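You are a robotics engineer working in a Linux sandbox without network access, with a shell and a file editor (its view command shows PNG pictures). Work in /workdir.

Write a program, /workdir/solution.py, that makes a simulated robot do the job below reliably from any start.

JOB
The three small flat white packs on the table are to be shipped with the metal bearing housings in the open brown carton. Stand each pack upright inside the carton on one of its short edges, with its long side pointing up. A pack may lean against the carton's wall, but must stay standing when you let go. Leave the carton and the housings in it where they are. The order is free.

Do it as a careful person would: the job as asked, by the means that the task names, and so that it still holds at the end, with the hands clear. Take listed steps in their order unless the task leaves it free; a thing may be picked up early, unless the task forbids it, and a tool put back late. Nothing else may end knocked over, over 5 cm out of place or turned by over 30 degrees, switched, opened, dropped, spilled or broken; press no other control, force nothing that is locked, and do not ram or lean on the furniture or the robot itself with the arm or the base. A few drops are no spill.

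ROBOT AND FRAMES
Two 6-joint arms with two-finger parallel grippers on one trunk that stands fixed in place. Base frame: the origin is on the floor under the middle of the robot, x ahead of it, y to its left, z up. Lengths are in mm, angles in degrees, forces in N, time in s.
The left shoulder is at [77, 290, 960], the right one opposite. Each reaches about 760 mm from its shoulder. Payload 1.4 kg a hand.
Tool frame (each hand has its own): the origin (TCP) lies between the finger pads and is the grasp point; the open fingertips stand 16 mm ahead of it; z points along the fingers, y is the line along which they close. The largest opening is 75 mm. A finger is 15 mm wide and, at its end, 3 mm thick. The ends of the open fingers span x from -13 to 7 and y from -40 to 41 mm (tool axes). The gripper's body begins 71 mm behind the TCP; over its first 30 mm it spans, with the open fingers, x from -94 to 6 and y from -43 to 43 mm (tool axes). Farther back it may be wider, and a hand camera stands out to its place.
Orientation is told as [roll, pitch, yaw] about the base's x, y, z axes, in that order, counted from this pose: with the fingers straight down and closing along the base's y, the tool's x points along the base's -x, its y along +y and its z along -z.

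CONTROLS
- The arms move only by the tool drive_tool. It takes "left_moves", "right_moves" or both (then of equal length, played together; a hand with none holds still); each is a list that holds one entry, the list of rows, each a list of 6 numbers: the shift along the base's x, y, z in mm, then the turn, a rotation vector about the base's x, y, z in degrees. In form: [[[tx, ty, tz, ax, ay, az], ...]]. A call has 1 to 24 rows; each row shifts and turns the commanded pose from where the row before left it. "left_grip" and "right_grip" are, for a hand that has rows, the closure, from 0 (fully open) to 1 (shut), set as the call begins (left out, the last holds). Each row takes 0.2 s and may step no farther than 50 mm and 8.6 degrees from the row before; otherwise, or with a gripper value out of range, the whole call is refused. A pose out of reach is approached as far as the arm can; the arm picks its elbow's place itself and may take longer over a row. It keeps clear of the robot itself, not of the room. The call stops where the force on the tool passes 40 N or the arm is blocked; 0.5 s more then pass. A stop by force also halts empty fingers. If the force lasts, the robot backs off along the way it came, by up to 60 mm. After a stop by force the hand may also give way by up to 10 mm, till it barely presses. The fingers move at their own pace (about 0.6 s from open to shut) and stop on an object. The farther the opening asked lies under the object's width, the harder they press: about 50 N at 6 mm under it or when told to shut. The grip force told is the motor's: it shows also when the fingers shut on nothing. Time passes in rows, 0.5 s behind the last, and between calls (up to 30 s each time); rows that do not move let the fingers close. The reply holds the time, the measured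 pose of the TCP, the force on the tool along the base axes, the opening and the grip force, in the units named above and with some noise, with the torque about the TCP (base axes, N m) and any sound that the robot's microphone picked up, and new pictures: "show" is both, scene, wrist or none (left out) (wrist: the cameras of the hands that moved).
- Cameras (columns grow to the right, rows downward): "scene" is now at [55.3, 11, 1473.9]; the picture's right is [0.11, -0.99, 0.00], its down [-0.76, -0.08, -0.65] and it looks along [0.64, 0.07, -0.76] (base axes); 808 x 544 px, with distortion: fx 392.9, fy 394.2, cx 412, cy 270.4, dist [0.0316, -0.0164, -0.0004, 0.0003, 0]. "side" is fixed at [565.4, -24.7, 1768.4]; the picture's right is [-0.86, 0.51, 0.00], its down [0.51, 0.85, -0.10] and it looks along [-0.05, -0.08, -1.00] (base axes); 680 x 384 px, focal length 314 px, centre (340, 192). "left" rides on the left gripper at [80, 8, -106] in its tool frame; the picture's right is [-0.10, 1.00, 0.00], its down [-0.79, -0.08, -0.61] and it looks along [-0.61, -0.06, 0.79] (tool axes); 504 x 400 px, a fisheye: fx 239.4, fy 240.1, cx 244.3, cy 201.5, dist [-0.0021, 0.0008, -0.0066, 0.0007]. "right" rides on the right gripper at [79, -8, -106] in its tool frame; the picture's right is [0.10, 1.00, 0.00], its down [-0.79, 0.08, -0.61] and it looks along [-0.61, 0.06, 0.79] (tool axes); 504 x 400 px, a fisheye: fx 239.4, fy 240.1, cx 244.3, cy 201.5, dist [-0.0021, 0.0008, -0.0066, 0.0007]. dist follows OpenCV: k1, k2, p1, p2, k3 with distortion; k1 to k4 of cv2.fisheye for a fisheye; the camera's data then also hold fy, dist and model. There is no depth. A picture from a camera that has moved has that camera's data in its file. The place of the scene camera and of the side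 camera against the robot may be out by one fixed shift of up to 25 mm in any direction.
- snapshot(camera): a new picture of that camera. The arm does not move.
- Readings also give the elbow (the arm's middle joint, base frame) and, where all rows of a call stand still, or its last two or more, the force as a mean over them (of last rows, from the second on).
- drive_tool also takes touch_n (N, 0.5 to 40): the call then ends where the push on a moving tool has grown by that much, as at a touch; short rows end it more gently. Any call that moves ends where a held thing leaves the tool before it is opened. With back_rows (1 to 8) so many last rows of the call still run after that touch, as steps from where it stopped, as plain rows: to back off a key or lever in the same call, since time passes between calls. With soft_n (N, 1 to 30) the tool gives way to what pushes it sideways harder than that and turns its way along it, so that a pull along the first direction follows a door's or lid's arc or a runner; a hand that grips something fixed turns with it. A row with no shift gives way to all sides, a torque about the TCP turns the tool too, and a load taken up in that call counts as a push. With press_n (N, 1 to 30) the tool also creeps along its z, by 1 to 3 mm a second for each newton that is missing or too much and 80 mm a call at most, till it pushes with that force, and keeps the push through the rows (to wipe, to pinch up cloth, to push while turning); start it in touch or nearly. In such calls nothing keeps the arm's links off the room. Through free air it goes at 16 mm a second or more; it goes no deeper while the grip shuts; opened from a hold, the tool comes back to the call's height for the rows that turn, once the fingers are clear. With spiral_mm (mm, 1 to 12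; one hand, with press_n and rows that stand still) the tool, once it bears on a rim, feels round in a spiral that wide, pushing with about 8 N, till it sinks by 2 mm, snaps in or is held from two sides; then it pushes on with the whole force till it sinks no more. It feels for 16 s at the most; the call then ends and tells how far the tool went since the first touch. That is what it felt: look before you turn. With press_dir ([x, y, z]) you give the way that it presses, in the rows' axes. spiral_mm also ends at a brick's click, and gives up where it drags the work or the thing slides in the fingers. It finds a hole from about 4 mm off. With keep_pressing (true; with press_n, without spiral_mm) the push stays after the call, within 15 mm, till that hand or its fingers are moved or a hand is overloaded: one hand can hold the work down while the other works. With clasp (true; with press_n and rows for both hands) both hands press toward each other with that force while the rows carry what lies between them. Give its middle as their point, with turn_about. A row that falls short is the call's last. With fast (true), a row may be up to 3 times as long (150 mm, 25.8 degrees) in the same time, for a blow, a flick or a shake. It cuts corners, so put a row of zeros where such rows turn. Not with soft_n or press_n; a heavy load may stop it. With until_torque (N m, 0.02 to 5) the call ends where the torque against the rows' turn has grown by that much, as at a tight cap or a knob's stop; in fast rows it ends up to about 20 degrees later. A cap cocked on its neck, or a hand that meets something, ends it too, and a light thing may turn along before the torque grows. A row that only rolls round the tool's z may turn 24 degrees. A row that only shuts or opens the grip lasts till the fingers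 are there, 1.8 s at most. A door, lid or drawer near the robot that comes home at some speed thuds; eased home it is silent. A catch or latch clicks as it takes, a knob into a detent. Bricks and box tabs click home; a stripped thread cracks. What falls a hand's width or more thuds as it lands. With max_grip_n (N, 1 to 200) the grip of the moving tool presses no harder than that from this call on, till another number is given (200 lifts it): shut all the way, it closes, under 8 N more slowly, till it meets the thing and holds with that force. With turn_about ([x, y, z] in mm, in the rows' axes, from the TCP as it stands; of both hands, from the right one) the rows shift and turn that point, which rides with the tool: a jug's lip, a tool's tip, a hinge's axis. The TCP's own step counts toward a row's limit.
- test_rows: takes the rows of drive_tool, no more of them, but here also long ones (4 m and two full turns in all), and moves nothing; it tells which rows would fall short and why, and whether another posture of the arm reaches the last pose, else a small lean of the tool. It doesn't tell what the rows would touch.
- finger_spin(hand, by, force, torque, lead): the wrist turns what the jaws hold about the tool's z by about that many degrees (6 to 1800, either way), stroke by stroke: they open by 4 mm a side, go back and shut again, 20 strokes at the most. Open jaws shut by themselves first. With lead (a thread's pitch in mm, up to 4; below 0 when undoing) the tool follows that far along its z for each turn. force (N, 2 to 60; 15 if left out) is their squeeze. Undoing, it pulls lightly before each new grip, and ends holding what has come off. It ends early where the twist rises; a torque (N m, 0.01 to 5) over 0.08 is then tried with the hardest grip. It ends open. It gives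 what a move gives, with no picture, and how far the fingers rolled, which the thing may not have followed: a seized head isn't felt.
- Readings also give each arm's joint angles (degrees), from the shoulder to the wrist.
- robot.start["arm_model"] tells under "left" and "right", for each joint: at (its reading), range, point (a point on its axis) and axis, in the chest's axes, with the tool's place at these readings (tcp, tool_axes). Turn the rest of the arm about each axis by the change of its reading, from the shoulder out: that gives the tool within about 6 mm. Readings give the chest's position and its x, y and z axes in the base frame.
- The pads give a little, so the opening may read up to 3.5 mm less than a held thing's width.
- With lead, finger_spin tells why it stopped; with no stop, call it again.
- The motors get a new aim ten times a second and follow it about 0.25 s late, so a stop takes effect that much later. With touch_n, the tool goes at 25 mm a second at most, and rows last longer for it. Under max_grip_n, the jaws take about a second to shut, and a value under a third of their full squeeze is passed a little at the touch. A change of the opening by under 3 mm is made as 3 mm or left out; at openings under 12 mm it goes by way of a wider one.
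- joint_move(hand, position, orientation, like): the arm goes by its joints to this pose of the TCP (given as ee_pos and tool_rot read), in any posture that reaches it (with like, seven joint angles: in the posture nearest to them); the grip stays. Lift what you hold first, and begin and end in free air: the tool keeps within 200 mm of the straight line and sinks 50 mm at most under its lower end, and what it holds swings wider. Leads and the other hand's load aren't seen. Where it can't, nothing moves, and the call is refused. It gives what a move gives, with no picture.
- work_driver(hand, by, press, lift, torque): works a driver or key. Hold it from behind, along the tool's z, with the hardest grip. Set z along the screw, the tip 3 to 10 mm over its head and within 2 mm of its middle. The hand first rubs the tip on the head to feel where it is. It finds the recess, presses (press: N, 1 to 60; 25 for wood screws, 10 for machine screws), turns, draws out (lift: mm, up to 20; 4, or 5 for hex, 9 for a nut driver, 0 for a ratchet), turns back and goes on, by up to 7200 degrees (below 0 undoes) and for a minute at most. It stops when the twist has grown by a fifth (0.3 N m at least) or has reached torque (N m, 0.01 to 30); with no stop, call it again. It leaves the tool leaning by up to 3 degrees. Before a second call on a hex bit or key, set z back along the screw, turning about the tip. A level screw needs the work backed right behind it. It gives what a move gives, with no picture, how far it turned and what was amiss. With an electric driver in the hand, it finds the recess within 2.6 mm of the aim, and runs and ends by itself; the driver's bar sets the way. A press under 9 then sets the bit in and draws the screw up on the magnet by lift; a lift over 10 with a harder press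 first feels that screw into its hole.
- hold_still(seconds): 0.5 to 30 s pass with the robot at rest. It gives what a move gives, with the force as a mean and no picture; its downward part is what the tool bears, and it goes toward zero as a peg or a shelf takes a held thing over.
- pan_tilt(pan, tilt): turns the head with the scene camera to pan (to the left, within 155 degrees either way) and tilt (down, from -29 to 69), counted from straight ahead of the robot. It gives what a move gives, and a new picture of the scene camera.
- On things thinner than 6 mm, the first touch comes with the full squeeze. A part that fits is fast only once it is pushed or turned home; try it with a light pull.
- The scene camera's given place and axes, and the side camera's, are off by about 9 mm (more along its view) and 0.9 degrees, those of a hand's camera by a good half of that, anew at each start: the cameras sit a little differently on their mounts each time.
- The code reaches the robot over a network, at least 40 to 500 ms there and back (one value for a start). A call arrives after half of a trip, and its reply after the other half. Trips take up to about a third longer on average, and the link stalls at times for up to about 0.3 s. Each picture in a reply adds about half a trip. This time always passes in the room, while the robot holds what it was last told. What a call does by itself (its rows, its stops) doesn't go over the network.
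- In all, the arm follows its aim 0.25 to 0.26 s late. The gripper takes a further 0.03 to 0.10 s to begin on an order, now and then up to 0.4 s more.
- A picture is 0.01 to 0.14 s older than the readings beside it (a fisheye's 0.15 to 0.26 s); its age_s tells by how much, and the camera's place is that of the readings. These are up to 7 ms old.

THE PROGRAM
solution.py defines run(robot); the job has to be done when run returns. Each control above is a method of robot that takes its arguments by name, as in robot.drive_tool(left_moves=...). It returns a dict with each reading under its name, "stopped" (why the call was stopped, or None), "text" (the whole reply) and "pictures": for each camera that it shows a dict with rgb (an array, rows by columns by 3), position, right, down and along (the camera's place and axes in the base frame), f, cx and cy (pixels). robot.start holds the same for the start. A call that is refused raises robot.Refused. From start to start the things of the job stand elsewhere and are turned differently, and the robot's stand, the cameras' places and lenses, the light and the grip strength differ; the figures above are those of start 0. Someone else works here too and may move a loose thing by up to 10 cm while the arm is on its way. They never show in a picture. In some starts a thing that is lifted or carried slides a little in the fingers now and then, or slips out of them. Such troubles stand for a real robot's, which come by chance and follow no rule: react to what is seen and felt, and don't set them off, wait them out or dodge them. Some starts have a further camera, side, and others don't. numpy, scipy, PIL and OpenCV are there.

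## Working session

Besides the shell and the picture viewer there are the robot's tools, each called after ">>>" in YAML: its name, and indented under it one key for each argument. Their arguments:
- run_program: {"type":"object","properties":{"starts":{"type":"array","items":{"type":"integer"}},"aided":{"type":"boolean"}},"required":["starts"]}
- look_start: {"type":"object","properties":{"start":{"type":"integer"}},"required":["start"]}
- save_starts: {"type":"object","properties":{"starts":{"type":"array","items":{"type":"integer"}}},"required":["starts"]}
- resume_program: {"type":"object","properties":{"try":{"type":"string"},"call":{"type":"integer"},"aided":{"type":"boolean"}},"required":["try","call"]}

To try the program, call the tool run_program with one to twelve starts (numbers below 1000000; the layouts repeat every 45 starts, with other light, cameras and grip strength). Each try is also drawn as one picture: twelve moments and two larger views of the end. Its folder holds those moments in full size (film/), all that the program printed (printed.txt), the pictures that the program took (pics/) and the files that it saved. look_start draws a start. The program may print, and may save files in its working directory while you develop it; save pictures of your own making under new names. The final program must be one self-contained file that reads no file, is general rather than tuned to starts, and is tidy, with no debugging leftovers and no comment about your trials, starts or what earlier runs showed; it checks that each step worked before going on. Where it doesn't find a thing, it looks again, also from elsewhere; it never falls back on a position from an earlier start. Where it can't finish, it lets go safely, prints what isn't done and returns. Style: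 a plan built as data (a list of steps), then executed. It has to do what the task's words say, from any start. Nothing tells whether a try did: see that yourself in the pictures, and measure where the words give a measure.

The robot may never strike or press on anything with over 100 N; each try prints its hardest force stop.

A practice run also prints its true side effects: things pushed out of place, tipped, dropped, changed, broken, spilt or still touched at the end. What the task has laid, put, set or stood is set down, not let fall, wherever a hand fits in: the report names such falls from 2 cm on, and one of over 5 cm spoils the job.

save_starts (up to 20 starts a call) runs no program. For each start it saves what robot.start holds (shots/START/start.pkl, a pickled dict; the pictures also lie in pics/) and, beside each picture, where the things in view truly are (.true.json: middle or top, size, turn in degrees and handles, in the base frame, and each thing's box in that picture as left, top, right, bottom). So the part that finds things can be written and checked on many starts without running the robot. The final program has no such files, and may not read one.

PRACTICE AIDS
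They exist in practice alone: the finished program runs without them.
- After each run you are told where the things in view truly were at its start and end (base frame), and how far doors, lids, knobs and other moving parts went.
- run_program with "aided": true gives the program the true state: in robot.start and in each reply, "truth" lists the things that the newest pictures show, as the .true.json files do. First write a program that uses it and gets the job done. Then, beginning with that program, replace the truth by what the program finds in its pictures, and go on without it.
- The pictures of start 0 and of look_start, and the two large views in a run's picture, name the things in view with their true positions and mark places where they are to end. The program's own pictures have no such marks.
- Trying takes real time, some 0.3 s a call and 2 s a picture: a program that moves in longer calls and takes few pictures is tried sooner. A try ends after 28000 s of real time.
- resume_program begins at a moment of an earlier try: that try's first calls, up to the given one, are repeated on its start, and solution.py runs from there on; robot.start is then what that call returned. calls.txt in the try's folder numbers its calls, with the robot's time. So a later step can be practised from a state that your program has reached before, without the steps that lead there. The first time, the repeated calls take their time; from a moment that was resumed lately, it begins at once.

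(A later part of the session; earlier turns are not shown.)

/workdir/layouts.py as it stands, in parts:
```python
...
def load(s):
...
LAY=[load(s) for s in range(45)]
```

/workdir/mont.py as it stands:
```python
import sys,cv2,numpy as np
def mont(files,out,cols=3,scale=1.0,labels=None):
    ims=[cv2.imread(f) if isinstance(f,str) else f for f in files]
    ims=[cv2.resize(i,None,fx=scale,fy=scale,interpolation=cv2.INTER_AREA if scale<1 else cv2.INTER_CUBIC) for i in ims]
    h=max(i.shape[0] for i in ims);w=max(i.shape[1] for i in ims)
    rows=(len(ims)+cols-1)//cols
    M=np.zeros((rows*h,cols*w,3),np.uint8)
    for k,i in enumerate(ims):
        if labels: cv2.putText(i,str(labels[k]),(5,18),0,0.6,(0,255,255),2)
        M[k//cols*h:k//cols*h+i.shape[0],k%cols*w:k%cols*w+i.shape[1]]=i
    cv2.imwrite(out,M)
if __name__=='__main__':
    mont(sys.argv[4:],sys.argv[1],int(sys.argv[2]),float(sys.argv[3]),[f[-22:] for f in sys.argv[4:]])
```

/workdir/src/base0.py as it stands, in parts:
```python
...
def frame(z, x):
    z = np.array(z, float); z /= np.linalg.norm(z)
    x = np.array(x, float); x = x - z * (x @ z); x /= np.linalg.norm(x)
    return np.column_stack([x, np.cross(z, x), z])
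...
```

```bash
cd /workdir && cat exp/common.py && cat exp/e4.py && cat feas.py && cat layouts.py | head -30
```

```text
import pickle
np.set_printoptions(precision=1,suppress=True,linewidth=200)
LOG=[]
def things(r,name):
    t=r['truth']
    t=t['things'] if isinstance(t,dict) and 'things' in t else t
    return [x for x in t if x['name']==name]
def settle(b,h,p,R,n=3,**kw):
    p=np.array(p,float)
    b.move(h,p,R,**{k:v for k,v in kw.items() if k!='show'})
    for i in range(n):
        q,S=b.pose(h); e=p-q; t=turn_between(S,R)
        print('   settle',e,t)
        if np.linalg.norm(e)<1 and np.linalg.norm(t)<0.7: break
        c,C=b.cmd[h]
        b.move(h,c+0.8*e,rotvec(0.8*t)@C)
def shift(b,h,d,**kw):
    c,C=b.cmd[h]; return b.move(h,c+np.array(d,float),C,**kw)
def snap(b,h,tag=''):
    r=b.robot.snapshot(camera=h); LOG.append((tag,r,b.last)); 
    b.show(h,tag)
    if 'truth' in r:
        p=b.pose(h)[0]
        ps=things(r,'blister pack')
        if ps: print('     pack',{k:v for k,v in min(ps,key=lambda t:np.linalg.norm(np.array(t['centre'])-p)).items() if k not in('name','size')})
    return r
def tilted(az,al):
    return rz(az)@ry(-al)@DOWN
def dump(): pickle.dump(LOG,open('log.pkl','wb'))
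def see_pack(b,h,guess,tag='see'):
    r=snap(b,h,tag); cam=Cam(r['pictures'][h])
    c=[f for f in find_cards(cam) if np.linalg.norm(f[1]-guess[:2])<130]
    f=min(c,key=lambda f:np.linalg.norm(f[1]-guess[:2]))
    c2,x,q=fit_card(cam,f[1],f[2])
    p,R=b.pose(h); E=c2.R@cam.R.T
    print('     card',f[1],round(f[2],1),x,round(q,2))
    return np.r_[f[1],758.],f[2],(c2.p+E@(p-cam.p),E@R)
def correct(b,h,now,want,**kw):
    c,C=b.cmd[h]; d=want[0]-now[0]; t=turn_between(now[1],want[1]); print('     corr',d,t)
    return b.move(h,c+d,rotvec(t)@C,**kw)
def pick(b,h,pk,al,inset=9,force=5):
    C=np.array(pk['centre']); az=(pk['yaw']+90)%180-90
    def want(C,az,back):
        R=tilted(az,al); return C-rz(az)@[35-inset,0,0]+[0,0,2.5]-R[:,2]*(9+back)+R[:,0]*2,R
    p,R=want(C,az,60); b.move(h,p+[0,0,90],R); 
    for back in (60,35,35,20,20):
        C,a,now=see_pack(b,h,C); az=(a-az+90)%180-90+az
        correct(b,h,now,want(C,az,back),step=25)
    C,a,now=see_pack(b,h,C); az=(a-az+90)%180-90+az
    correct(b,h,now,want(C,az,0),step=8); snap(b,h,'at')
    b.drive(h,[[0]*6]*8,grip=1,max_grip_n=force); snap(b,h,'grip')
    return az
def run(robot):
    b = Bot(robot); h='left'
    b.move(h,(288,170,1000),DOWN); shift(b,'right',(-30,-100,60))
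    pk=min(things(robot.start,'blister pack'),key=lambda t:np.linalg.norm(np.array(t['centre'][:2])-[480,175]))
    az=pick(b,h,pk,45)
    shift(b,h,(0,0,30),step=10); snap(b,h,'lift')
    shift(b,h,(0,0,45),step=10); snap(b,h,'lift')
    for f in (2,1):
        b.drive(h,[[0]*6]*6,grip=1,max_grip_n=f); snap(b,h,'grip%d'%f)
    b.drive(h,[[0]*6]*6,grip=1,max_grip_n=5)
    c,C=b.cmd[h]
    b.move(h,np.array([330,230,850]),tilted(az,-10),turn=5); snap(b,h,'turn1')
    b.move(h,np.array([300,230,840]),tilted(az,-25),turn=5); snap(b,h,'turn2')
    dump()
    print('\n'*3)
exec(open('src/base0.py').read())
from layouts import LAY
import sys
np.set_printoptions(precision=0,suppress=True,linewidth=200)
def seg(a,b,n): return np.linspace(a,b,n)
def hand_pts(w):
    P=[]
    for s in(-1,1):
        h=w/2
        for a,b in [((7,h,16),(7,h,-47)),((7,h+3,16),(7,h+25,-47)),((-8,h,16),(-62,h+4,-36)),((-8,h+3,16),(-62,h+21,-36)),((-62,h+21,-36),(-93,h+25,-47)),((-93,h+25,-47),(7,h+25,-47)),((-93,h+25,-64),(7,h+25,-64)),((-94,43,-82),(6,43,-82))]:
            P.append(seg(a,b,10)*[1,s,1])
    P.append(seg((-94,-43,-64),(-94,43,-64),5));P.append(seg((-94,-15,-102),(-94,15,-102),2))
    for y in(-18,18):
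        P.append(seg((0,y*.6,-112),(70,y*.6,-112),8));P.append(np.array([(84,y,-100),(99,y,-115),(69,y,-115)]))
    return np.concatenate(P)
HS=[(-69,-25),(-64,27),(-4,27),(3,-27),(63,-28),(64,31)]
BOX=[((0,s*68.25,81),(112,3.75,31)) for s in(-1,1)]+[((0,s*70.7,56),(112,1.3,56)) for s in(-1,1)]+[((s*110.7,0,56),(1.3,72,56)) for s in(-1,1)]+[((0,0,13),(92,49,13))]
BC=np.array([b[0] for b in BOX],np.float32);BH=np.array([b[1] for b in BOX],np.float32)
def sdf(P):
    d=np.abs(P[...,None,:]-BC)-BH
    return (np.linalg.norm(np.maximum(d,0),axis=-1)+np.minimum(d.max(-1),0)).min(-1)
# slot: name, centre, outward normal angle, range along, lean range
SLOTS=[('L-',(0,-57),-90,(-84,84),(5,10)),('L+',(0,57),90,(-10,84),(5,10)),('E+',(99,0),0,(-38,38),(0,8)),('E-',(-99,0),180,(-38,-22),(0,8)),('X',(-33,0),0,(-38,-20),(-4,4)),('X2',(-33,0),180,(20,38),(-4,4))]
def R_(ax,a): 
    v=np.zeros((len(a),3));v[:,ax]=a;return Rot.from_rotvec(np.radians(v)).as_matrix()
def poses(slot,kind,X):
    _,c,na,_,_=slot; s,lam,gam,th,d=X.T
    Rs=rz(na); n=len(s)
    Rp=R_(1,-lam)@R_(0,gam)   # x outward, y along, z up
    foot=np.stack([0*s,s,3+d+25*np.abs(np.sin(np.radians(gam)))],1)
    if kind[0]=='w':
        g=foot+Rp@np.array([0,0,63.]); 
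        base=np.diag([1.,-1,-1]) if kind=='w+' else np.diag([-1.,1,-1])
        Rt=Rp@R_(1,lam-th)@base
    else:
        sg=1 if kind=='t+' else -1
        g=foot+Rp@np.array([0,sg*10,62.])
        Rt=Rp@R_(0,-sg*th)@rz(90*sg)@np.diag([1.,-1,-1])
    p=g-Rt@np.array([0,0,10.])
    return p@Rs.T+[c[0],c[1],0],Rs@Rt,Rs@Rp
PW,PT=hand_pts(56).astype(np.float32),hand_pts(20).astype(np.float32)
def score(slot,kind,X,hand,C):
    p,R,Rp=poses(slot,kind,X);Rc=rz(C[2]);o=np.array([C[0],C[1],750])
    m=np.minimum(ik(hand,p@Rc.T+o,Rc@R)[1],ik(hand,(p+Rp[:,:,2]*(25-X[:,4:5]))@Rc.T+o,Rc@R)[1])*2-6
    out=np.minimum(m,12.); ok=m>-25
    if ok.any():
        P=np.einsum('nij,kj->nki',R[ok].astype(np.float32),PW if kind[0]=='w' else PT)+p[ok,None].astype(np.float32)
        out[ok]=np.minimum(out[ok],sdf(P).min(1))
    return out
def best(slot,kind,hand,C,G=25,D=10,srange=None):
    rng=np.random.default_rng(0); sr=srange or slot[3]
    lam=slot[4] if kind[0]=='w' else (slot[4][0],slot[4][1]+4)
    lo=np.array([sr[0],lam[0],-G if kind[0]=='w' else 0,-55,0]);hi=np.array([sr[1],lam[1],G if kind[0]=='w' else 0,55,D])
    X=rng.uniform(lo,hi,(400,5))
    for it in range(6):
        s=score(slot,kind,X,hand,C); i=np.argsort(-s)[:12]; bs,bx=s[i[0]],X[i[0]]
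        if bs<-30 or bs>=8: break
        X=np.concatenate([X[i],np.clip(X[rng.choice(i,120)]+rng.normal(size=(120,5))*(hi-lo)*0.15*0.7**it,lo,hi)])
    return bs,bx
if __name__=='__main__':
  order=sorted(range(45),key=lambda k:-min(np.hypot(LAY[k]['carton'][0]-60,LAY[k]['carton'][1]-s*300) for s in(1,-1)))
  for k in order[:22:1]:
    C=LAY[k]['carton'];print(k,C)
    for kinds in (('w+','w-'),('t+','t-')):
      for hand in SIDE:
        o=[]
        for slot in SLOTS:
            for kind in kinds:
                s,x=best(slot,kind,hand,C)
                if s>2:o.append(f'{slot[0]}{kind}:{s:.0f}(s{x[0]:.0f} g{x[2]:.0f} t{x[3]:.0f})')
        print('   ',hand[0],' '.join(o))
import pickle,json,glob,os,numpy as np
def load(s):
    th={}
    for k in (s,s+45,s+90):
      for f in glob.glob(f'/workdir/shots/{k}/pics/*.true.json'):
        for t in json.load(open(f))['things']:
            th[(t['name'],tuple(t.get('centre',t.get('top'))))]=t
    T=list(th.values())
    c=[t for t in T if t['name']=='housing carton'][0]
    return dict(carton=(c['top'][0],c['top'][1],c['yaw']),packs=[(t['centre'][0],t['centre'][1],t['yaw']) for t in T if t['name']=='blister pack'],tape=[t['centre'][:2] for t in T if t['name'].startswith('roll')])
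LAY=[load(s) for s in range(45)]
```

```bash
cd /workdir && python3 -c "
from layouts import LAY
for k,l in enumerate(LAY): print(k,[round(x) for x in l['carton']],[[round(x) for x in p] for p in l['packs']],[[round(x) for x in p] for p in l['tape']])
"; ls runs; cat shots/0/pics/000_scene.true.json | head -c 2500
```

```text
0 [642, -32, -19] [[652, -214, 4], [695, 150, -123], [659, 248, -69]] [[541, 325]]
1 [520, -7, 22] [[596, -176, -68], [643, 200, -90], [549, 280, 169]] [[448, 375]]
2 [484, -72, 162] [[508, -241, 80], [597, 124, 39], [452, 163, -130]] [[448, 325]]
3 [528, 6, -16] [[337, -198, -23], [566, 240, -100], [466, 299, -62]] [[355, 431]]
4 [356, 41, -101] [[393, -197, -58], [586, 157, -131], [469, 251, -157]] []
5 [453, 16, 119] [[505, -201, -140], [583, 312, 73], [437, 231, 89]] [[444, 375]]
6 [642, 24, 92] [[473, -140, 63], [659, 265, -154], [510, 219, 3]] [[478, 375]]
7 [623, 28, -23] [[600, -212, -3], [650, 217, 38], [535, 241, 37]] [[492, 375]]
8 [466, -30, -18] [[473, -223, -61], [643, 218, 25], [481, 139, 178]] []
9 [500, 22, 101] [[434, -185, -161], [646, 175, -66], [492, 270, -177]] [[484, 375]]
10 [578, -23, 32] [[515, -207, -128], [599, 211, 168], [494, 226, -19]] [[431, 375]]
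11 [568, -21, 20] [[636, -196, 88], [760, 200, -90], [578, 175, 30]] [[565, 375]]
12 [485, 36, 28] [[626, -180, -102], [652, 314, -132], [467, 210, -155]] [[450, 375]]
13 [625, 22, -89] [[413, -135, -59], [687, 193, 20], [535, 326, 98]] [[460, 425]]
14 [500, -53, -45] [[619, -251, -18], [636, 150, -90], [458, 138, -108]] [[441, 325]]
15 [551, 105, -44] [[418, -121, -109], [591, 368, -138], [467, 364, -91]] [[405, 473]]
16 [638, -90, -167] [[701, -260, 162], [754, 150, -90], [664, 243, -83]] [[559, 325]]
17 [358, -24, 17] [[437, -239, 174], [479, 175, -16], [375, 136, 23]] [[273, 325]]
18 [532, -9, -150] [[577, -204, -119], [594, 228, -131], [440, 169, 68]] [[482, 375]]
19 [449, -35, -46] [[403, -226, 164], [547, 264, -142], [430, 146, -174]] [[350, 325]]
20 [576, -65, 123] [[438, -253, 177], [632, 207, 76], [497, 187, -104]] [[411, 325]]
21 [583, 106, -166] [[500, -40, -165], [642, 343, -85], [449, 303, -67]] [[434, 425]]
22 [391, 41, -88] [[351, -129, -5], [591, 293, 177], [459, 292, 42]] [[355, 418]]
23 [465, -405, -124] [[312, -521, 152], [699, -345, -135], [540, -195, 76]] []
24 [502, -38, -26] [[486, -212, -93], [648, 214, -40], [466, 270, 13]] [[472, 375]]
25 [499, -10, -168] [[411, -212, -163], [518, 223, 39], [404, 235, 46]] [[340, 375]]
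26 [556, 11, -11] [[550, -215, -165], [744, 200, -90], [611, 257, 136]] [[549, 375]]
27 [543, -48, 20] [[649, -230, -158], [689, 229, 5], [480, 120, -57]] [[507, 325]]
28 [347, -25, 92] [[463, -208, -154], [580, 151, 118], [450, 226, 153]] []
29 [450, 64, 162] [[374, -92, 14], [484, 239, -83], [450, 355, -178]] [[340, 425]]
30 [635, -21, -15] [[486, -190, 153], [724, 200, -90], [493, 255, 157]] [[529, 375]]
31 [637, -31, -147] [[573, -216, 173], [749, 200, -90], [659, 206, -172]] [[554, 375]]
32 [489, 41, 77] [[516, -197, -153], [626, 167, 94], [597, 304, 9]] [[484, 375]]
33 [476, 8, -83] [[564, -174, -126], [634, 229, 65], [542, 191, -54]] [[427, 375]]
34 [488, -1, -31] [[445, -201, 127], [566, 291, 46], [483, 177, -37]] [[418, 375]]
35 [599, -54, 172] [[555, -257, -15], [615, 203, 131], [429, 178, -50]] [[434, 325]]
36 [563, -26, -144] [[518, -218, 27], [614, 212, -14], [476, 174, 36]] [[405, 352]]
37 [536, 39, 10] [[563, -179, -170], [599, 215, 1], [573, 327, -136]] [[404, 375]]
38 [566, -7, -149] [[530, -198, -49], [716, 200, -90], [606, 197, -157]] [[521, 375]]
39 [510, 140, 83] [[499, -97, -127], [674, 203, 34], [561, 326, -87]] [[405, 424]]
40 [596, -9, -123] [[589, -195, -146], [628, 200, -90], [407, 153, 82]] [[433, 375]]
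41 [479, 35, 162] [[537, -156, 76], [632, 224, 98], [581, 338, -104]] [[474, 425]]
42 [528, 13, 114] [[477, -184, -178], [581, 326, -151], [462, 273, -133]] [[405, 405]]
43 [456, 78, -8] [[602, -161, -24], [630, 285, -6], [448, 241, -154]] []
44 [404, 133, -97] [[382, -135, 109], [671, 176, -104], [602, 302, -64]] [[405, 417]]
004_start23
005_start0
006_start8
007_start17
008_start17
009_start107
009_start62
{"time_s": 0.0, "things": [{"name": "blister pack", "centre": [652.0, -214.0, 758.0], "size": [70.0, 50.0, 16.0], "yaw": 4.0, "tilt": 0, "foot_top_z": [750.0, 766.0], "box": [520, 267, 548, 294]}, {"name": "housing carton", "top": [642.0, -32.0, 753.0], "size": [200.0, 120.0], "yaw": -19.0}, {"name": "blister pack", "centre": [695.0, 150.0, 758.0], "size": [70.0, 50.0, 16.0], "yaw": -123.0, "tilt": 0, "foot_top_z": [750.0, 766.0], "box": [369, 242, 398, 258]}, {"name": "blister pack", "centre": [659.0, 248.0, 758.0], "size": [70.0, 50.0, 16.0], "yaw": -69.0, "tilt": 0, "foot_top_z": [750.0, 766.0]}, {"name": "bearing in the bearing housing", "centre": [591.0, 15.0, 776.0], "moves": "slides", "axis": [0.0, 0.0, -1.0], "now": 0.0, "shut_open": [0.0, 7.0]}, {"name": "roll of hazard tape", "centre": [541.0, 325.0, 774.0], "size": [94.0, 89.0, 48.0], "yaw": -90.0, "tilt": 0, "foot_top_z": [750.0, 798.0], "box": [266, 273, 300, 320]}, {"name": "bearing in the bearing housing", "centre": [569.0, -33.0, 776.0], "moves": "slides", "axis": [0.0, 0.0, -1.0], "now": 0.0, "shut_open": [0.0, 7.0]}, {"name": "bearing housing", "centre": [591.0, 15.0, 763.0], "size": [50.0, 40.0, 20.0], "yaw": -19.0, "tilt": 0, "foot_top_z": [753.0, 773.0]}, {"name": "bearing housing", "centre": [569.0, -33.0, 763.0], "size": [50.0, 40.0, 20.0], "yaw": -21.0, "tilt": 0, "foot_top_z": [753.0, 773.0]},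 {"name": "open carton", "centre": [642.0, -32.0, 806.0], "size": [224.0, 144.0, 112.0], "yaw": -19.0, "tilt": 0, "foot_top_z": [750.0, 862.0], "box": [405, 207, 506, 328]}, {"name": "bearing in the bearing housing", "centre": [648.0, -5.0, 776.0], "moves": "slides", "axis": [0.0, 0.0, -1.0], "now": 0.0, "shut_open": [0.0, 7.0], "box": [438, 265, 449, 275]}, {"name": "bearing housing", "centre": [648.0, -5.0, 763.0], "size": [50.0, 40.0, 20.0], "yaw": -19.0, "tilt": 0, "foot_top_z": [753.0, 773.0], "box": [432, 261, 455, 286]}, {"name": "bearing in the bearing housing", "centre": [636.0, -59.0, 776.0], "moves": "slides", "axis": [0.0, 0.0, -1.0], "now": 0.0, "shut_open": [0.0, 7.0], "box": [461, 270, 473, 281]}, {"name": "bearing housing", "centre": [636.0, -59.0, 763.0], "size": [50.0, 40.0, 20.0], "yaw": -19.0, "tilt": 0, "foot_top_z": [753.0, 773.0], "box": [454, 267, 478, 293]}]}
```

View /workdir/start0/pics/000_scene.png

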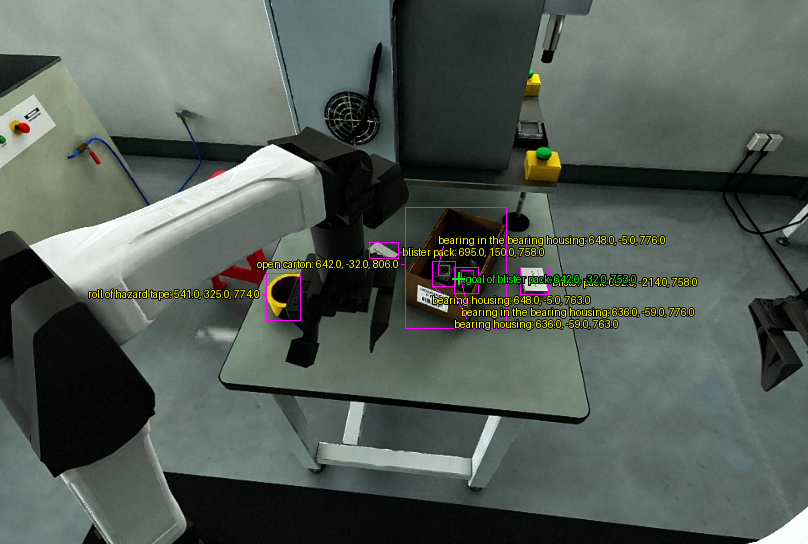

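```bash
cd /workdir && cat showlog.py; python3 - <<'E'
import pickle
for d in ('006_start8','007_start17','009_start107'):
    L=pickle.load(open(f'runs/{d}/log.pkl','rb'))
    print(d,[(i,l[0] if isinstance(l[0],str) else type(l[0])) for i,l in enumerate(L)])
E
python3 showlog.py runs/007_start17 3 1 0 1 2 3 4 5
```

```text
import sys,pickle,numpy as np,cv2
from mont import mont
L=pickle.load(open(sys.argv[1]+'/log.pkl','rb'))
idx=[int(i) for i in sys.argv[4:]] or range(len(L))
print([(i,l[0]) for i,l in enumerate(L)])
mont([(255*(list(L[i][1]['pictures'].values())[0]['rgb'][...,::-1]/255.)**0.7).astype(np.uint8).copy() for i in idx],'v/a.png',int(sys.argv[2]),float(sys.argv[3]),[f'{i} {L[i][0]}' for i in idx])
006_start8 [(0, 'carton0'), (1, 'carton1'), (2, 'carton2'), (3, 'over'), (4, 'pre'), (5, 'at'), (6, 'grip5'), (7, 'lift'), (8, 'grip3'), (9, 'grip2'), (10, 'grip1'), (11, 'wait'), (12, 'down'), (13, 'up')]
007_start17 [(0, 'carton0'), (1, 'carton0'), (2, 'carton0'), (3, 'carton1'), (4, 'carton1'), (5, 'carton1'), (6, 'carton2'), (7, 'carton2'), (8, 'carton2'), (9, 'carton3'), (10, 'carton3'), (11, 'carton3'), (12, 'carton4'), (13, 'carton4'), (14, 'carton4'), (15, 'carton5'), (16, 'carton5'), (17, 'carton5')]
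009_start107 [(0, 'see'), (1, 'see'), (2, 'see'), (3, 'see'), (4, 'see'), (5, 'see'), (6, 'at'), (7, 'grip'), (8, 'lift'), (9, 'lift'), (10, 'grip2'), (11, 'grip1'), (12, 'turn1'), (13, 'turn2')]
[(0, 'carton0'), (1, 'carton0'), (2, 'carton0'), (3, 'carton1'), (4, 'carton1'), (5, 'carton1'), (6, 'carton2'), (7, 'carton2'), (8, 'carton2'), (9, 'carton3'), (10, 'carton3'), (11, 'carton3'), (12, 'carton4'), (13, 'carton4'), (14, 'carton4'), (15, 'carton5'), (16, 'carton5'), (17, 'carton5')]
```

View /workdir/v/a.png

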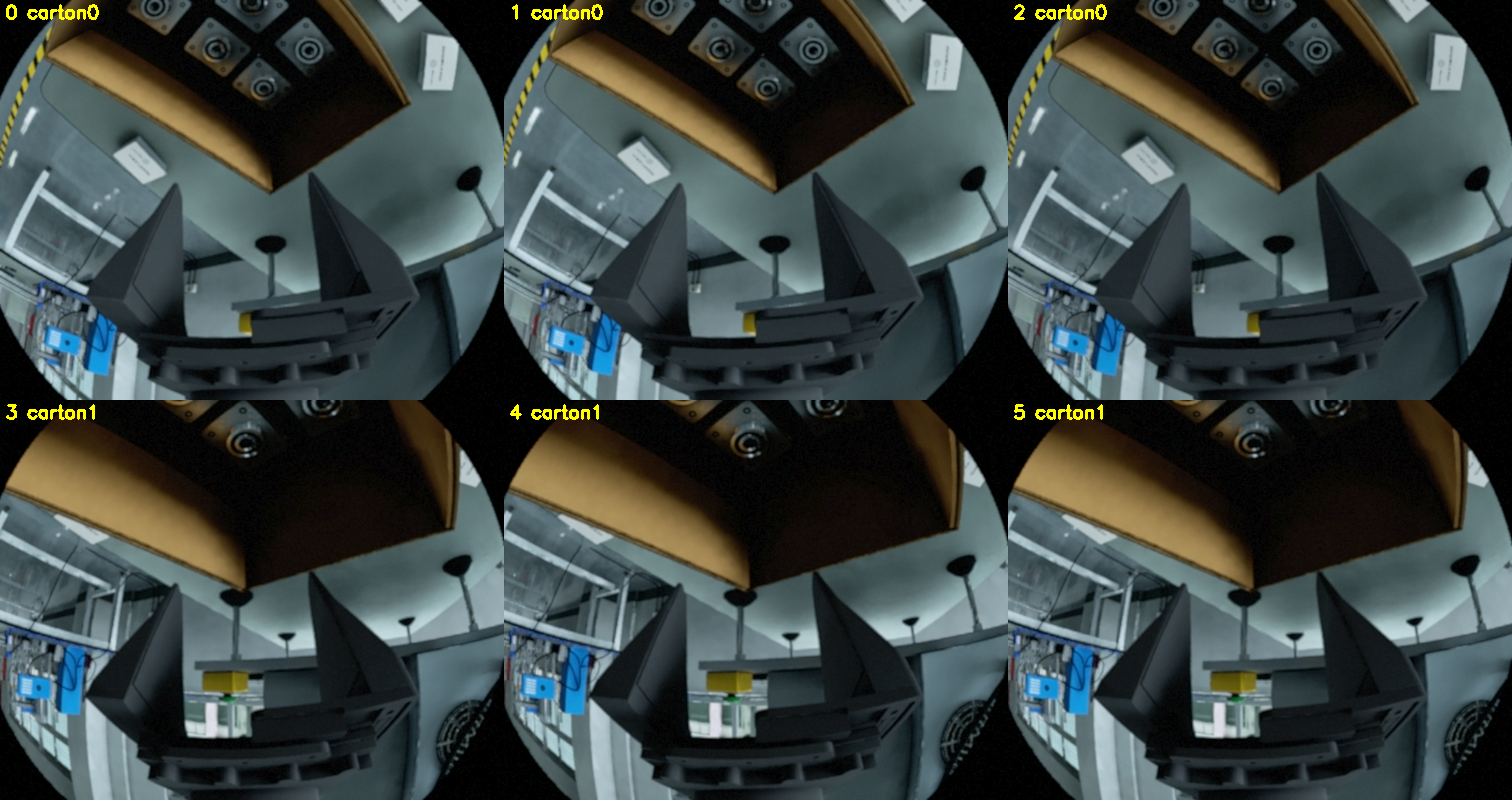

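```bash
cd /workdir && python3 showlog.py runs/009_start107 3 1 0 3 6 7 9 13
```

```text
[(0, 'see'), (1, 'see'), (2, 'see'), (3, 'see'), (4, 'see'), (5, 'see'), (6, 'at'), (7, 'grip'), (8, 'lift'), (9, 'lift'), (10, 'grip2'), (11, 'grip1'), (12, 'turn1'), (13, 'turn2')]
```

View /workdir/v/a.png

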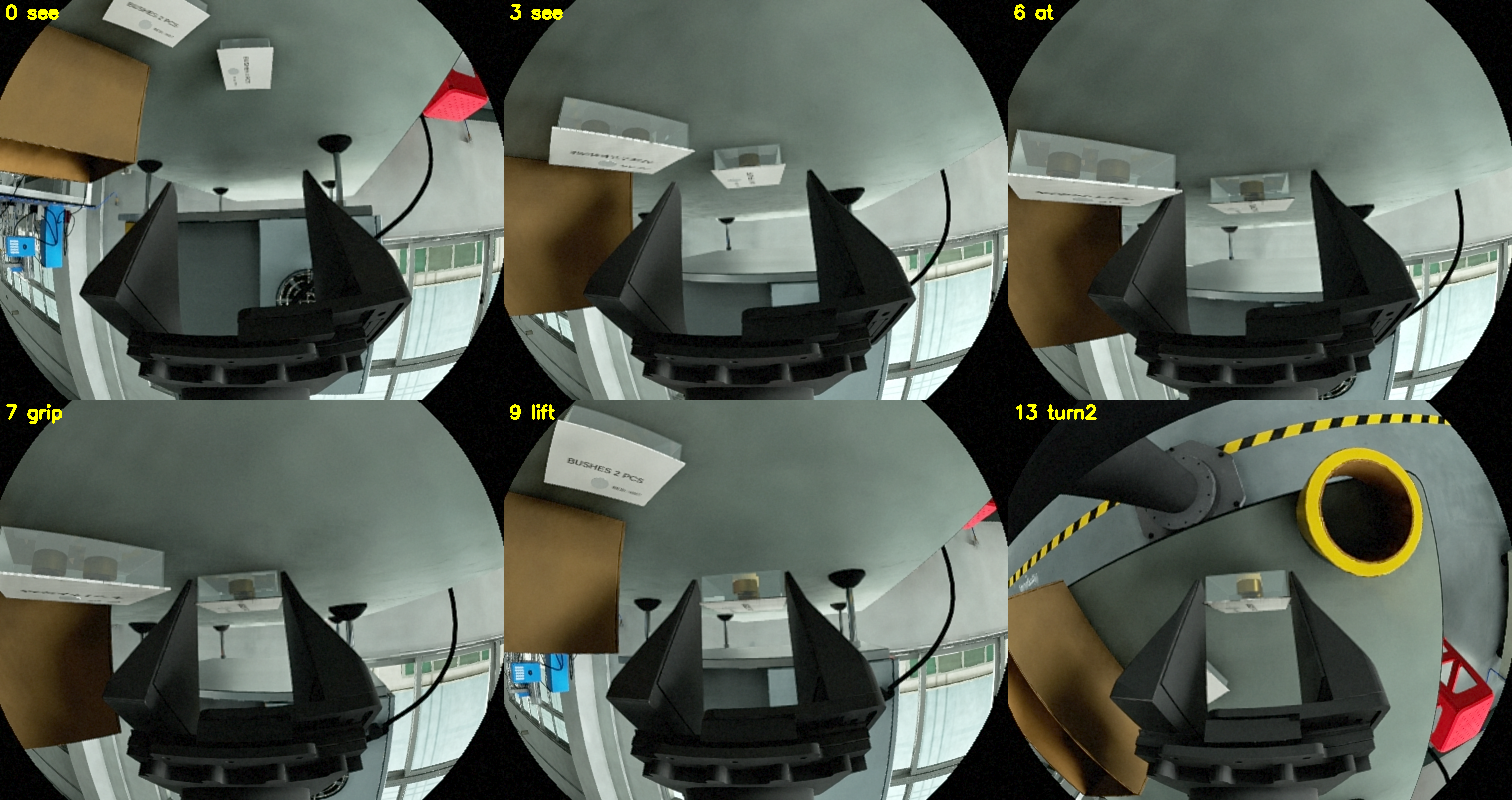

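```bash
cd /workdir && python3 - <<'E'
import pickle
L=pickle.load(open('runs/009_start107/log.pkl','rb'))
for i in (9,12,13):
    for t in L[i][1]['truth']:
        if t['name']=='blister pack': print(i,t)
    print(L[i][2]['left_ee_pos'],L[i][2]['left_tool_rot'])
print(L[13][2]['text'])
print({k:v for k,v in L[13][1]['pictures']['left'].items() if k!='rgb'})
E
ls runs/009_start107; tail -5 runs/009_start107/calls.txt
```

```text
9 {'name': 'blister pack', 'centre': [437.0, -239.0, 758.0], 'size': [70.0, 50.0, 16.0], 'yaw': 174.0, 'tilt': 0, 'foot_top_z': [750.0, 766.0]}
9 {'name': 'blister pack', 'centre': [474.0, 175.0, 823.0], 'size': [70.0, 50.0, 16.0], 'yaw': -14.0, 'tilt': 1, 'foot_top_z': [814.0, 832.0]}
9 {'name': 'blister pack', 'centre': [375.0, 136.0, 758.0], 'size': [70.0, 50.0, 16.0], 'yaw': 23.0, 'tilt': 0, 'foot_top_z': [750.0, 766.0]}
[436.3, 185.0, 831.5] [4.0, -43.0, -19.3]
12 {'name': 'blister pack', 'centre': [437.0, -239.0, 758.0], 'size': [70.0, 50.0, 16.0], 'yaw': 174.0, 'tilt': 0, 'foot_top_z': [750.0, 766.0]}
12 {'name': 'blister pack', 'centre': [346.0, 222.0, 811.0], 'size': [70.0, 50.0, 16.0], 'yaw': -13.0, 'tilt': 54, 'foot_top_z': [778.0, 844.0]}
12 {'name': 'blister pack', 'centre': [375.0, 136.0, 758.0], 'size': [70.0, 50.0, 16.0], 'yaw': 23.0, 'tilt': 0, 'foot_top_z': [750.0, 766.0]}
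[328.4, 228.4, 850.9] [0.2, 9.7, -17.3]
13 {'name': 'blister pack', 'centre': [437.0, -239.0, 758.0], 'size': [70.0, 50.0, 16.0], 'yaw': 174.0, 'tilt': 0, 'foot_top_z': [750.0, 766.0]}
13 {'name': 'blister pack', 'centre': [308.0, 227.0, 795.0], 'size': [70.0, 50.0, 16.0], 'yaw': -11.0, 'tilt': 68, 'foot_top_z': [759.0, 831.0]}
13 {'name': 'blister pack', 'centre': [375.0, 136.0, 758.0], 'size': [70.0, 50.0, 16.0], 'yaw': 23.0, 'tilt': 0, 'foot_top_z': [750.0, 766.0]}
[300.1, 229.8, 839.7] [0.0, 24.1, -17.3]
time_s: 29.6
left_ee_pos: [300.1, 229.8, 839.7]
left_tool_rot: [0.0, 24.1, -17.3]
left_contact_force: [-4.5, 2.0, 0.1]
left_moment: [-0.01, -0.02, -0.04]
left_gripper_width: 49.9
left_finger_force: 5.5
left_joint angles: [16.6, 35.8, 0.0, 99.8, 68.5, 90.3, -0.6]
left_elbow: [227.0, 250.0, 1174.0]
right_ee_pos: [309.2, -598.0, 995.2]
right_tool_rot: [-1.5, -0.4, -0.5]
right_contact_force: [-2.7, 1.6, -1.5]
right_moment: [-0.04, -0.03, -0.02]
right_gripper_width: 74.9
right_finger_force: 0.2
right_joint angles: [-45.2, 33.7, 0.0, 57.2, 87.7, 90.8, -44.7]
right_elbow: [176.9, -417.9, 1180.0]
left joints allow a turn about the tool's z of: [120.0, -120.0]
chest position: [0.0, -0.1, 959.9]
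chest axes: [[1.0, 0.0, 0.0], [0.0, 1.0, 0.0], [0.0, 0.0, 1.0]]
head pan, tilt: [-6.9, 59.7]
{'position': array([274.7, 246.3, 969.2]), 'right': array([ 0.3803,  0.924 , -0.0394]), 'down': array([ 0.9019, -0.3612,  0.2369]), 'along': array([ 0.2048, -0.1256, -0.9707]), 'f': 239.4, 'cx': 244.3, 'cy': 201.5, 'fy': 240.1, 'dist': array([-0.0021,  0.0008, -0.0066,  0.0007]), 'model': 'fisheye', 'age_s': 0.217}
calls.txt
film
film.png
log.pkl
pics
printed.txt
solution.py
27 25.2 s drive_tool
28 28.1 s drive_tool
29 28.1 s snapshot
30 29.6 s drive_tool
31 29.7 s snapshot
```

```bash
mkdir -p /workdir/lib && cd /workdir && cat > lib/a_geom.py <<'E'
import itertools
import math

import cv2
import numpy as np
from scipy.spatial.transform import Rotation

# ----------------------------------------------------------------------------- the things (mm)

TABLE = 750.0                            # height of the table top
PACK = np.array([70.0, 50.0, 16.0])      # a white card on top of a clear blister
CARTON = np.array([224.0, 144.0, 112.0])
RIM = TABLE + CARTON[2]
FLOOR = TABLE + 3.0                      # the carton's floor
INNER = np.array([109.5, 69.5])          # half of the room inside the carton
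FLAP = 5.0                               # flaps folded down inside the long walls
HOUSING = np.array([50.0, 40.0, 20.0])

# ----------------------------------------------------------------------------- poses (4 x 4)

X, Y, Z = np.eye(3)


def unit(v):
    return v / np.maximum(np.linalg.norm(v, axis=-1, keepdims=True), 1e-9)


def shift(v):
    v = np.asarray(v, float)
    pose = np.tile(np.eye(4), v.shape[:-1] + (1, 1))
    pose[..., :3, 3] = v
    return pose


def turn(axis, degrees=1.0):
    v = np.radians(np.asarray(degrees, float))[..., None] * np.asarray(axis, float)
    pose = np.tile(np.eye(4), v.shape[:-1] + (1, 1))
    pose[..., :3, :3] = Rotation.from_rotvec(v.reshape(-1, 3)).as_matrix().reshape(v.shape[:-1] + (3, 3))
    return pose


def place(pose):
    return pose[..., :3, 3]


def heading(pose):
    return math.degrees(math.atan2(pose[1, 0], pose[0, 0]))


def carry(pose, points):
    return np.asarray(points, float) @ np.swapaxes(pose[..., :3, :3], -1, -2) + pose[..., None, :3, 3]


def step_between(a, b):
    """Shift and rotation vector, in the base's axes, that lead from pose a to pose b."""
    return np.r_[place(b) - place(a), np.degrees(Rotation.from_matrix(b[:3, :3] @ a[:3, :3].T).as_rotvec())]


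def stepped(pose, step):
    out = turn(step[3:]) @ pose
    out[:3, 3] = place(pose) + step[:3]
    return out


def on_table(x, y, yaw, height=0.0):
    return shift(np.stack(np.broadcast_arrays(x, y, TABLE + height), -1)) @ turn(Z, yaw)


inv = np.linalg.inv
DOWN = turn(Y, 180)

# ----------------------------------------------------------------------------- the arms' reach

SIDE = {"left": 1.0, "right": -1.0}
UPPER_ARM, FOREARM, FOREARM_BEND = 264.0, math.hypot(245.0, 60.0), math.degrees(math.atan2(60.0, 245.0))


def shoulder(hand):
    return np.array([60.0, 300.0 * SIDE[hand], 960.0])


def joints(hand, pose):
    """The six joint angles for tool poses, and how far they stay from the arm's limits."""
    x, z = pose[..., :3, 0], pose[..., :3, 2]
    wrist = place(pose) - 166.3 * z - 44.0 * x - shoulder(hand)
    swing = np.arctan2(wrist[..., 1], wrist[..., 0])
    c, s = np.cos(swing), np.sin(swing)
    lean = np.arcsin(np.clip(z[..., 1] * c - z[..., 0] * s, -1, 1))
    pitch = np.arctan2(z[..., 0] * c + z[..., 1] * s, -z[..., 2])
    x_out, x_side = x[..., 0] * c + x[..., 1] * s, x[..., 1] * c - x[..., 0] * s
    roll = np.arctan2((x_out * np.sin(pitch) - x[..., 2] * np.cos(pitch)) * np.sin(lean) - x_side * np.cos(lean),
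                      -x_out * np.cos(pitch) - x[..., 2] * np.sin(pitch))
    out = np.hypot(wrist[..., 0], wrist[..., 1]) - 20.0 - 74.0 * np.sin(pitch)
    up = wrist[..., 2] + 74.0 * np.cos(pitch)
    span = np.hypot(out, up)
    bend = np.arccos(np.clip((span ** 2 - UPPER_ARM ** 2 - FOREARM ** 2) / (2 * UPPER_ARM * FOREARM), -1, 1))
    q2 = np.degrees(np.arctan2(out, up) - np.arctan2(FOREARM * np.sin(bend), UPPER_ARM + FOREARM * np.cos(bend)))
    q3 = np.degrees(bend) + FOREARM_BEND
    swing, lean, pitch, roll = np.degrees([swing, lean, pitch, roll])
    q4 = 180.0 - pitch - q2 - q3
    side = SIDE[hand]
    margin = np.minimum.reduce([(UPPER_ARM + FOREARM - span) / 2, 88 - abs(q4), 88 - abs(lean), 118 - abs(roll),
                                175 - q3, 118 - q2, q2 + 88])
    return np.stack([-side * swing, q2, q3, q4, 90 + side * lean, side * roll], -1), margin


def reach(hand, pose):
    return joints(hand, pose)[1]

E
cat > lib/b_cam.py <<'E'

# ----------------------------------------------------------------------------- pictures


class View:
    """A picture with its lens and the pose that its camera reports."""

    def __init__(self, picture):
        self.rgb = picture["rgb"].astype(np.float32)
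        u, _, vt = np.linalg.svd(np.column_stack([picture["right"], picture["down"], picture["along"]]))
        self.pose = shift(picture["position"])
        self.pose[:3, :3] = u @ vt
        self.focal = np.array([picture["f"], picture.get("fy", picture["f"])], float)
        self.centre = np.array([picture["cx"], picture["cy"]], float)
        self.dist = np.array(picture.get("dist", np.zeros(5)), float)
        self.fisheye = picture.get("model") == "fisheye"
        self.clear = np.ones(self.rgb.shape[:2], np.uint8)
        if self.fisheye:
            rows, columns = np.indices(self.clear.shape)
            self.clear[np.hypot(columns - self.centre[0], rows - self.centre[1]) > 1.03 * self.focal[0]] = 0
        self.clear[:2], self.clear[-2:], self.clear[:, :2], self.clear[:, -2:] = 0, 0, 0, 0
        soft = cv2.GaussianBlur(self.rgb, (0, 0), 0.7)
        self.white = soft.min(2)
        self.brown = 0.5 * soft[..., 0] - soft[..., 2]

    def pixels(self, points):
        """Where points given in the camera's own frame show in the picture."""
        k, flat, depth = self.dist, points[..., :2], points[..., 2:]
        if self.fisheye:
            r = np.linalg.norm(flat, axis=-1, keepdims=True) + 1e-9
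            t = np.arctan2(r, depth)
            return flat / r * t * np.polyval([k[3], k[2], k[1], k[0], 1], t * t) * self.focal + self.centre
        x, y = np.moveaxis(np.clip(flat / np.maximum(depth, 1.0), -2, 2), -1, 0)
        r2 = x * x + y * y
        gain = np.polyval([k[4], k[1], k[0], 1], r2)
        return np.stack([x * gain + 2 * k[2] * x * y + k[3] * (r2 + 2 * x * x),
                         y * gain + 2 * k[3] * x * y + k[2] * (r2 + 2 * y * y)], -1) * self.focal + self.centre

    def project(self, points):
        return self.pixels((np.asarray(points, float) - place(self.pose)) @ self.pose[:3, :3])

    def rays(self, pixels):
        """Unit directions, in the base's axes, in which pixels look."""
        want = (np.asarray(pixels, float) - self.centre) / self.focal
        m = want.copy()
        for _ in range(6):
            r = np.linalg.norm(m, axis=-1, keepdims=True) + 1e-9
            v = np.concatenate([m * np.sin(r) / r, np.cos(r)] if self.fisheye else [m, np.ones_like(r)], -1)
            m += want - (self.pixels(100 * v) - self.centre) / self.focal
        return unit(v) @ self.pose[:3, :3].T

    def on_level(self, pixels, height):
        v = self.rays(pixels)
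        return place(self.pose) + v * ((height - self.pose[2, 3]) / np.minimum(v[..., 2:], -1e-3))

    def hide(self, points, margin=4):
        """Takes what a convex body covers out of the usable part of the picture."""
        hull = cv2.convexHull(np.round(self.project(points)).astype(np.int32))
        cv2.fillConvexPoly(self.clear, hull, 0)
        cv2.polylines(self.clear, [hull], True, 0, 2 * margin + 1)


def sample(image, pixels, how=cv2.INTER_LINEAR):
    flat = np.asarray(pixels, np.float32).reshape(-1, 2)
    padded = np.resize(flat, (-(-len(flat) // 1000), 1000, 2))
    values = cv2.remap(image, padded[..., 0], padded[..., 1], how, borderMode=cv2.BORDER_CONSTANT)
    return values.ravel()[:len(flat)].reshape(np.shape(pixels)[:-1])


def dotted(lines, spacing, inset=2.0):
    """Points along lines, each with the line's direction and the way out of the body that it bounds."""
    dots = []
    for a, b, outward in lines:
        length = np.linalg.norm(b - a)
        dots += [(a + (b - a) * s / length, (b - a) / length, outward)
                 for s in np.linspace(inset, length - inset, max(2, int(length / spacing)))]
    return np.moveaxis(np.array(dots), 1, 0)


def card_edges(spacing=3.0):
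    half, top = PACK / 2, PACK[2] / 2 * Z
    return dotted([(top + s * half * a - half * b, top + s * half * a + half * b, s * a)
                   for a, b in ((X, Y), (Y, X)) for s in (1, -1)], spacing)


def box_outline(half, eye, spacing):
    """The edges that bound a box about the origin as it is seen from the eye."""
    lines = []
    for (a, b, c), s, t in itertools.product(((X, Y, Z), (Y, Z, X), (Z, X, Y)), (1, -1), (1, -1)):
        sees_a, sees_b = s * eye @ a > half @ a, t * eye @ b > half @ b
        if sees_a != sees_b:
            middle = half * (s * a + t * b)
            lines.append((middle - half * c, middle + half * c, t * b if sees_a else s * a))
    return dotted(lines, spacing)


def fit_edges(view, image, edges, in_camera, spread, reaches=(10, 6, 4, 3), least=3.0, brightest=False):
    """Finds the parameters at which a body's edges lie where `image` falls from the body outward.

    in_camera(parameters) is the body's pose in the camera's frame and `spread` tells how far
    each parameter may be from zero. Returns them with the number of dots that found an edge
    and the number that could have."""
    points, along, outward = edges
    spread = np.asarray(spread, float)
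    x = np.zeros(len(spread))
    dots = np.arange(len(points))
    for far in reaches:
        pose = in_camera(x)
        at = view.pixels(carry(pose, points))
        tangent = unit(view.pixels(carry(pose, points + along)) - at)
        normal = tangent[:, ::-1] * [1, -1]
        normal *= np.sign(((view.pixels(carry(pose, points + outward)) - at) * normal).sum(1))[:, None]
        offsets = np.arange(-far - 1, far + 1.01, 0.5)
        line = at[:, None] + offsets[:, None] * normal[:, None]
        profile = sum(sample(image, line + k * tangent[:, None]) for k in (-1, 0, 1)) / 3
        fall = profile[:, :-2] - profile[:, 2:]
        usable = sample(view.clear, line, cv2.INTER_NEAREST) > 0
        merit = fall * (profile[:, :-2] ** 2 if brightest else 1) * usable[:, :-2] * usable[:, 2:]
        i = merit[:, 1:-1].argmax(1) + 1
        for _ in range(2):
            i = np.minimum(i + (fall[dots, i + 1] > fall[dots, i]), fall.shape[1] - 2)
        before, peak, after = fall[dots, i - 1], fall[dots, i], fall[dots, i + 1]
        found = offsets[i + 1] + np.clip((before - after) / np.minimum(before - 2 * peak + after, -1e-3), -2, 2) / 4
        visible = usable[:, len(offsets) // 2]
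        good = visible & usable[dots, i] & usable[dots, i + 2] & (peak > least)

        def miss(x):
            return ((view.pixels(carry(in_camera(x), points)) - at) * normal).sum(1) - found

        for _ in range(4):
            r = miss(x)
            slope = np.stack([(miss(x + 0.05 * e) - r) / 0.05 for e in np.eye(len(x))], 1)
            weighted = slope.T * good / (1 + (r / max(0.5, far / 5)) ** 2)
            x = x - np.linalg.solve(weighted @ slope + np.diag(spread ** -2), weighted @ r + x / spread ** 2)
    return x, int((good & (abs(miss(x)) < 1.2)).sum()), int(visible.sum())

E
cat > lib/c_find.py <<'E'

# ----------------------------------------------------------------------------- finding the things


def finger_points(opening, side):
    """Corners of one finger in the tool's frame."""
    corners = [(7, 0, 16), (7, 3, 16), (-8, 0, 16), (-8, 3, 16), (7, 0, -64), (7, 25, -47), (7, 25, -64),
               (-62, 0, -36), (-93, 0, -47), (-93, 25, -47), (-93, 25, -64), (-93, 0, -64)]
    return (np.array(corners, float) + opening / 2 * Y) * [1, side, 1]


def filled(points, steps=5):
    """The points with further ones between them, so that a lens bends their hull."""
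    share = np.linspace(0, 1, steps)[:, None, None, None]
    return (points[:, None] * share + points[None] * (1 - share)).reshape(-1, 3)


def box_corners(half):
    return np.array(list(itertools.product((-1, 1), repeat=3))) * half


def hide_gripper(view, tool, opening):
    for side in (1, -1):
        view.hide(carry(tool, filled(finger_points(opening, side))))
    view.hide(carry(tool, filled(box_corners([50, 55, 35]) + [-44, 0, -81])))


def carton_middle(carton):
    return carton @ shift(CARTON[2] / 2 * Z)


def carton_outline(view, carton, spacing):
    return box_outline(CARTON / 2, place(inv(carton_middle(carton)) @ view.pose), spacing)


def search_carton(view, near, radius, yaws, step=7.0):
    """The pose within `radius` of `near` at which the carton's outline fits the picture best."""
    grid = np.arange(-radius, radius + 1, step)
    moves = np.array([(x, y, 0) for x in grid for y in grid if math.hypot(x, y) <= radius])
    best = (-np.inf, None)
    for yaw in yaws:
        guess = on_table(*near[:2], yaw)
        points, _, outward = carton_outline(view, guess, 14.0)
        at = carry(carton_middle(guess), points)[None] + moves[:, None]
        across = step * outward @ guess[:3, :3].T
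        inside, outside = view.project(at - across), view.project(at + across)
        usable = sample(view.clear, inside, cv2.INTER_NEAREST) * sample(view.clear, outside, cv2.INTER_NEAREST)
        contrast = np.clip(sample(view.brown, inside) - sample(view.brown, outside), -20, 20)
        score = (contrast * usable).sum(1) / np.maximum(usable.sum(1), 0.6 * len(points))
        if score.max() > best[0]:
            best = (score.max(), shift(moves[score.argmax()]) @ guess)
    return best


def fit_camera(view, image, edges, body, spread, **options):
    """The camera's pose against a body whose edges it sees, and the share of them that fit."""
    x, hits, visible = fit_edges(view, image, edges, lambda x: inv(stepped(view.pose, x)) @ body, spread, **options)
    return stepped(view.pose, x), hits / max(visible, 0.3 * len(edges[0]))


def fit_carton(view, carton, spread=(15, 15, 10, 3, 3, 5), reaches=(12, 8, 5, 3, 3)):
    return fit_camera(view, view.brown, carton_outline(view, carton, 5.0), carton_middle(carton), spread,
                      reaches=reaches, least=2.0)

E
cat > dev.py <<'E'
import glob,pickle,sys
for f in sorted(glob.glob('/workdir/lib/[a-c]_*.py')): exec(open(f).read())
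from mont import mont
np.set_printoptions(precision=1,suppress=True,linewidth=200)
def read_pose(r,h):
    P=shift(r[h+'_ee_pos']); P[:3,:3]=Rotation.from_euler('xyz',r[h+'_tool_rot'],degrees=True).as_matrix(); return P@DOWN
def canvas(view,g=0.7,k=2):
    im=(255*(view.rgb[...,::-1]/255.)**g).astype(np.uint8)
    im[view.clear==0]//=2
    return cv2.resize(im,None,fx=k,fy=k,interpolation=cv2.INTER_CUBIC)
def dots(im,uv,col=(0,255,0),k=2,r=1):
    for u in uv.reshape(-1,2):
        if abs(u).max()<5000: cv2.circle(im,tuple(int(round(((x+.5)*k-.5)*8)) for x in u),r*8,col,-1,cv2.LINE_AA,3)
E
cat > t1.py <<'E'
from dev import *
from layouts import LAY
L=pickle.load(open('runs/007_start17/log.pkl','rb'))[::3]+pickle.load(open('runs/006_start8/log.pkl','rb'))[:3]
ims=[]
for i,(tag,s,r) in enumerate(L):
    h=list(s['pictures'])[0]; v=View(s['pictures'][h]); tool=read_pose(r,h); hide_gripper(v,tool,r[h+'_gripper_width'])
    C=on_table(*LAY[17 if i<6 else 8]['carton'])
    sc,g=search_carton(v,place(C),50,heading(C)+np.arange(-12,13,4))
    cam,q=fit_carton(v,g); true=C@inv(g)@cam
    print(i,h,round(sc,1),round(q,2),step_between(v.pose,true),joints(h,tool)[0],joints(h,true@inv(v.pose)@tool)[0]-joints(h,tool)[0])
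    v.pose=true; im=canvas(v); dots(im,v.project(carry(carton_middle(C),carton_outline(v,C,8)[0]))); ims.append(im)
mont(ims,'v/a.png',3,0.6)
E
python3 t1.py
```

```text
0 left 19.5 1.0 [ 1.  -4.1 -6.9 -1.4  1.8  3.8] [43.9 52.2 40.6 72.2 93.3 14.1] [-0.9  0.7  0.6 -0.8 -1.5  3.4]
1 left 12.0 0.8 [-10.2 -11.3  -3.6  -0.2   0.3   6.1] [ 44.2  38.   78.5  31.4 103.5  20. ] [0.9 0.2 0.3 1.2 3.3 6.4]
2 left 14.2 1.0 [ 3.7 -4.  -4.3 -2.5  1.7  2.4] [ 42.1  38.1  76.6  33.7 107.1  26.4] [-1.   1.1 -0.7 -0.  -1.8  2.9]
3 left 12.8 1.0 [-15.7  -2.3   1.    0.    1.3   4.5] [44.7 43.7 68.1 32.8 87.2 -3.8] [ 0.6 -1.5  2.5 -0.1  2.2  4.7]
4 left 14.9 0.98 [-16.6  -7.9  -0.4   2.    0.9   6. ] [ 45.6  44.7  63.6  43.2  78.4 -20.9] [ 1.3  0.9 -1.   1.1  4.1  6.2]
5 left 13.4 0.95 [ 3.  -9.5 -5.6 -1.6  1.1  4.2] [ 39.7  31.   85.6  47.8 102.3  37.4] [-0.5  1.4 -0.6 -0.2 -0.9  4.2]
6 left 19.2 0.98 [-6.2 11.8 -1.7 -1.3  0.3  1.1] [37.7 60.5 28.3 61.  94.   7.2] [-1.  -7.9 15.3 -7.9 -1.   0.7]
7 left 14.1 0.87 [-7.1  9.9 -0.6 -0.8 -0.   1.2] [38.4 58.5 40.  57.6 95.6 12. ] [-0.7 -5.6 10.5 -5.4 -0.4  0.7]
8 left 15.8 0.99 [-4.3 12.1 -0.3 -1.5  0.   1.4] [38.4 66.9 19.9 72.4 91.5 -5.5] [ -1.2 -10.   19.1 -10.   -1.    0.6]
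```

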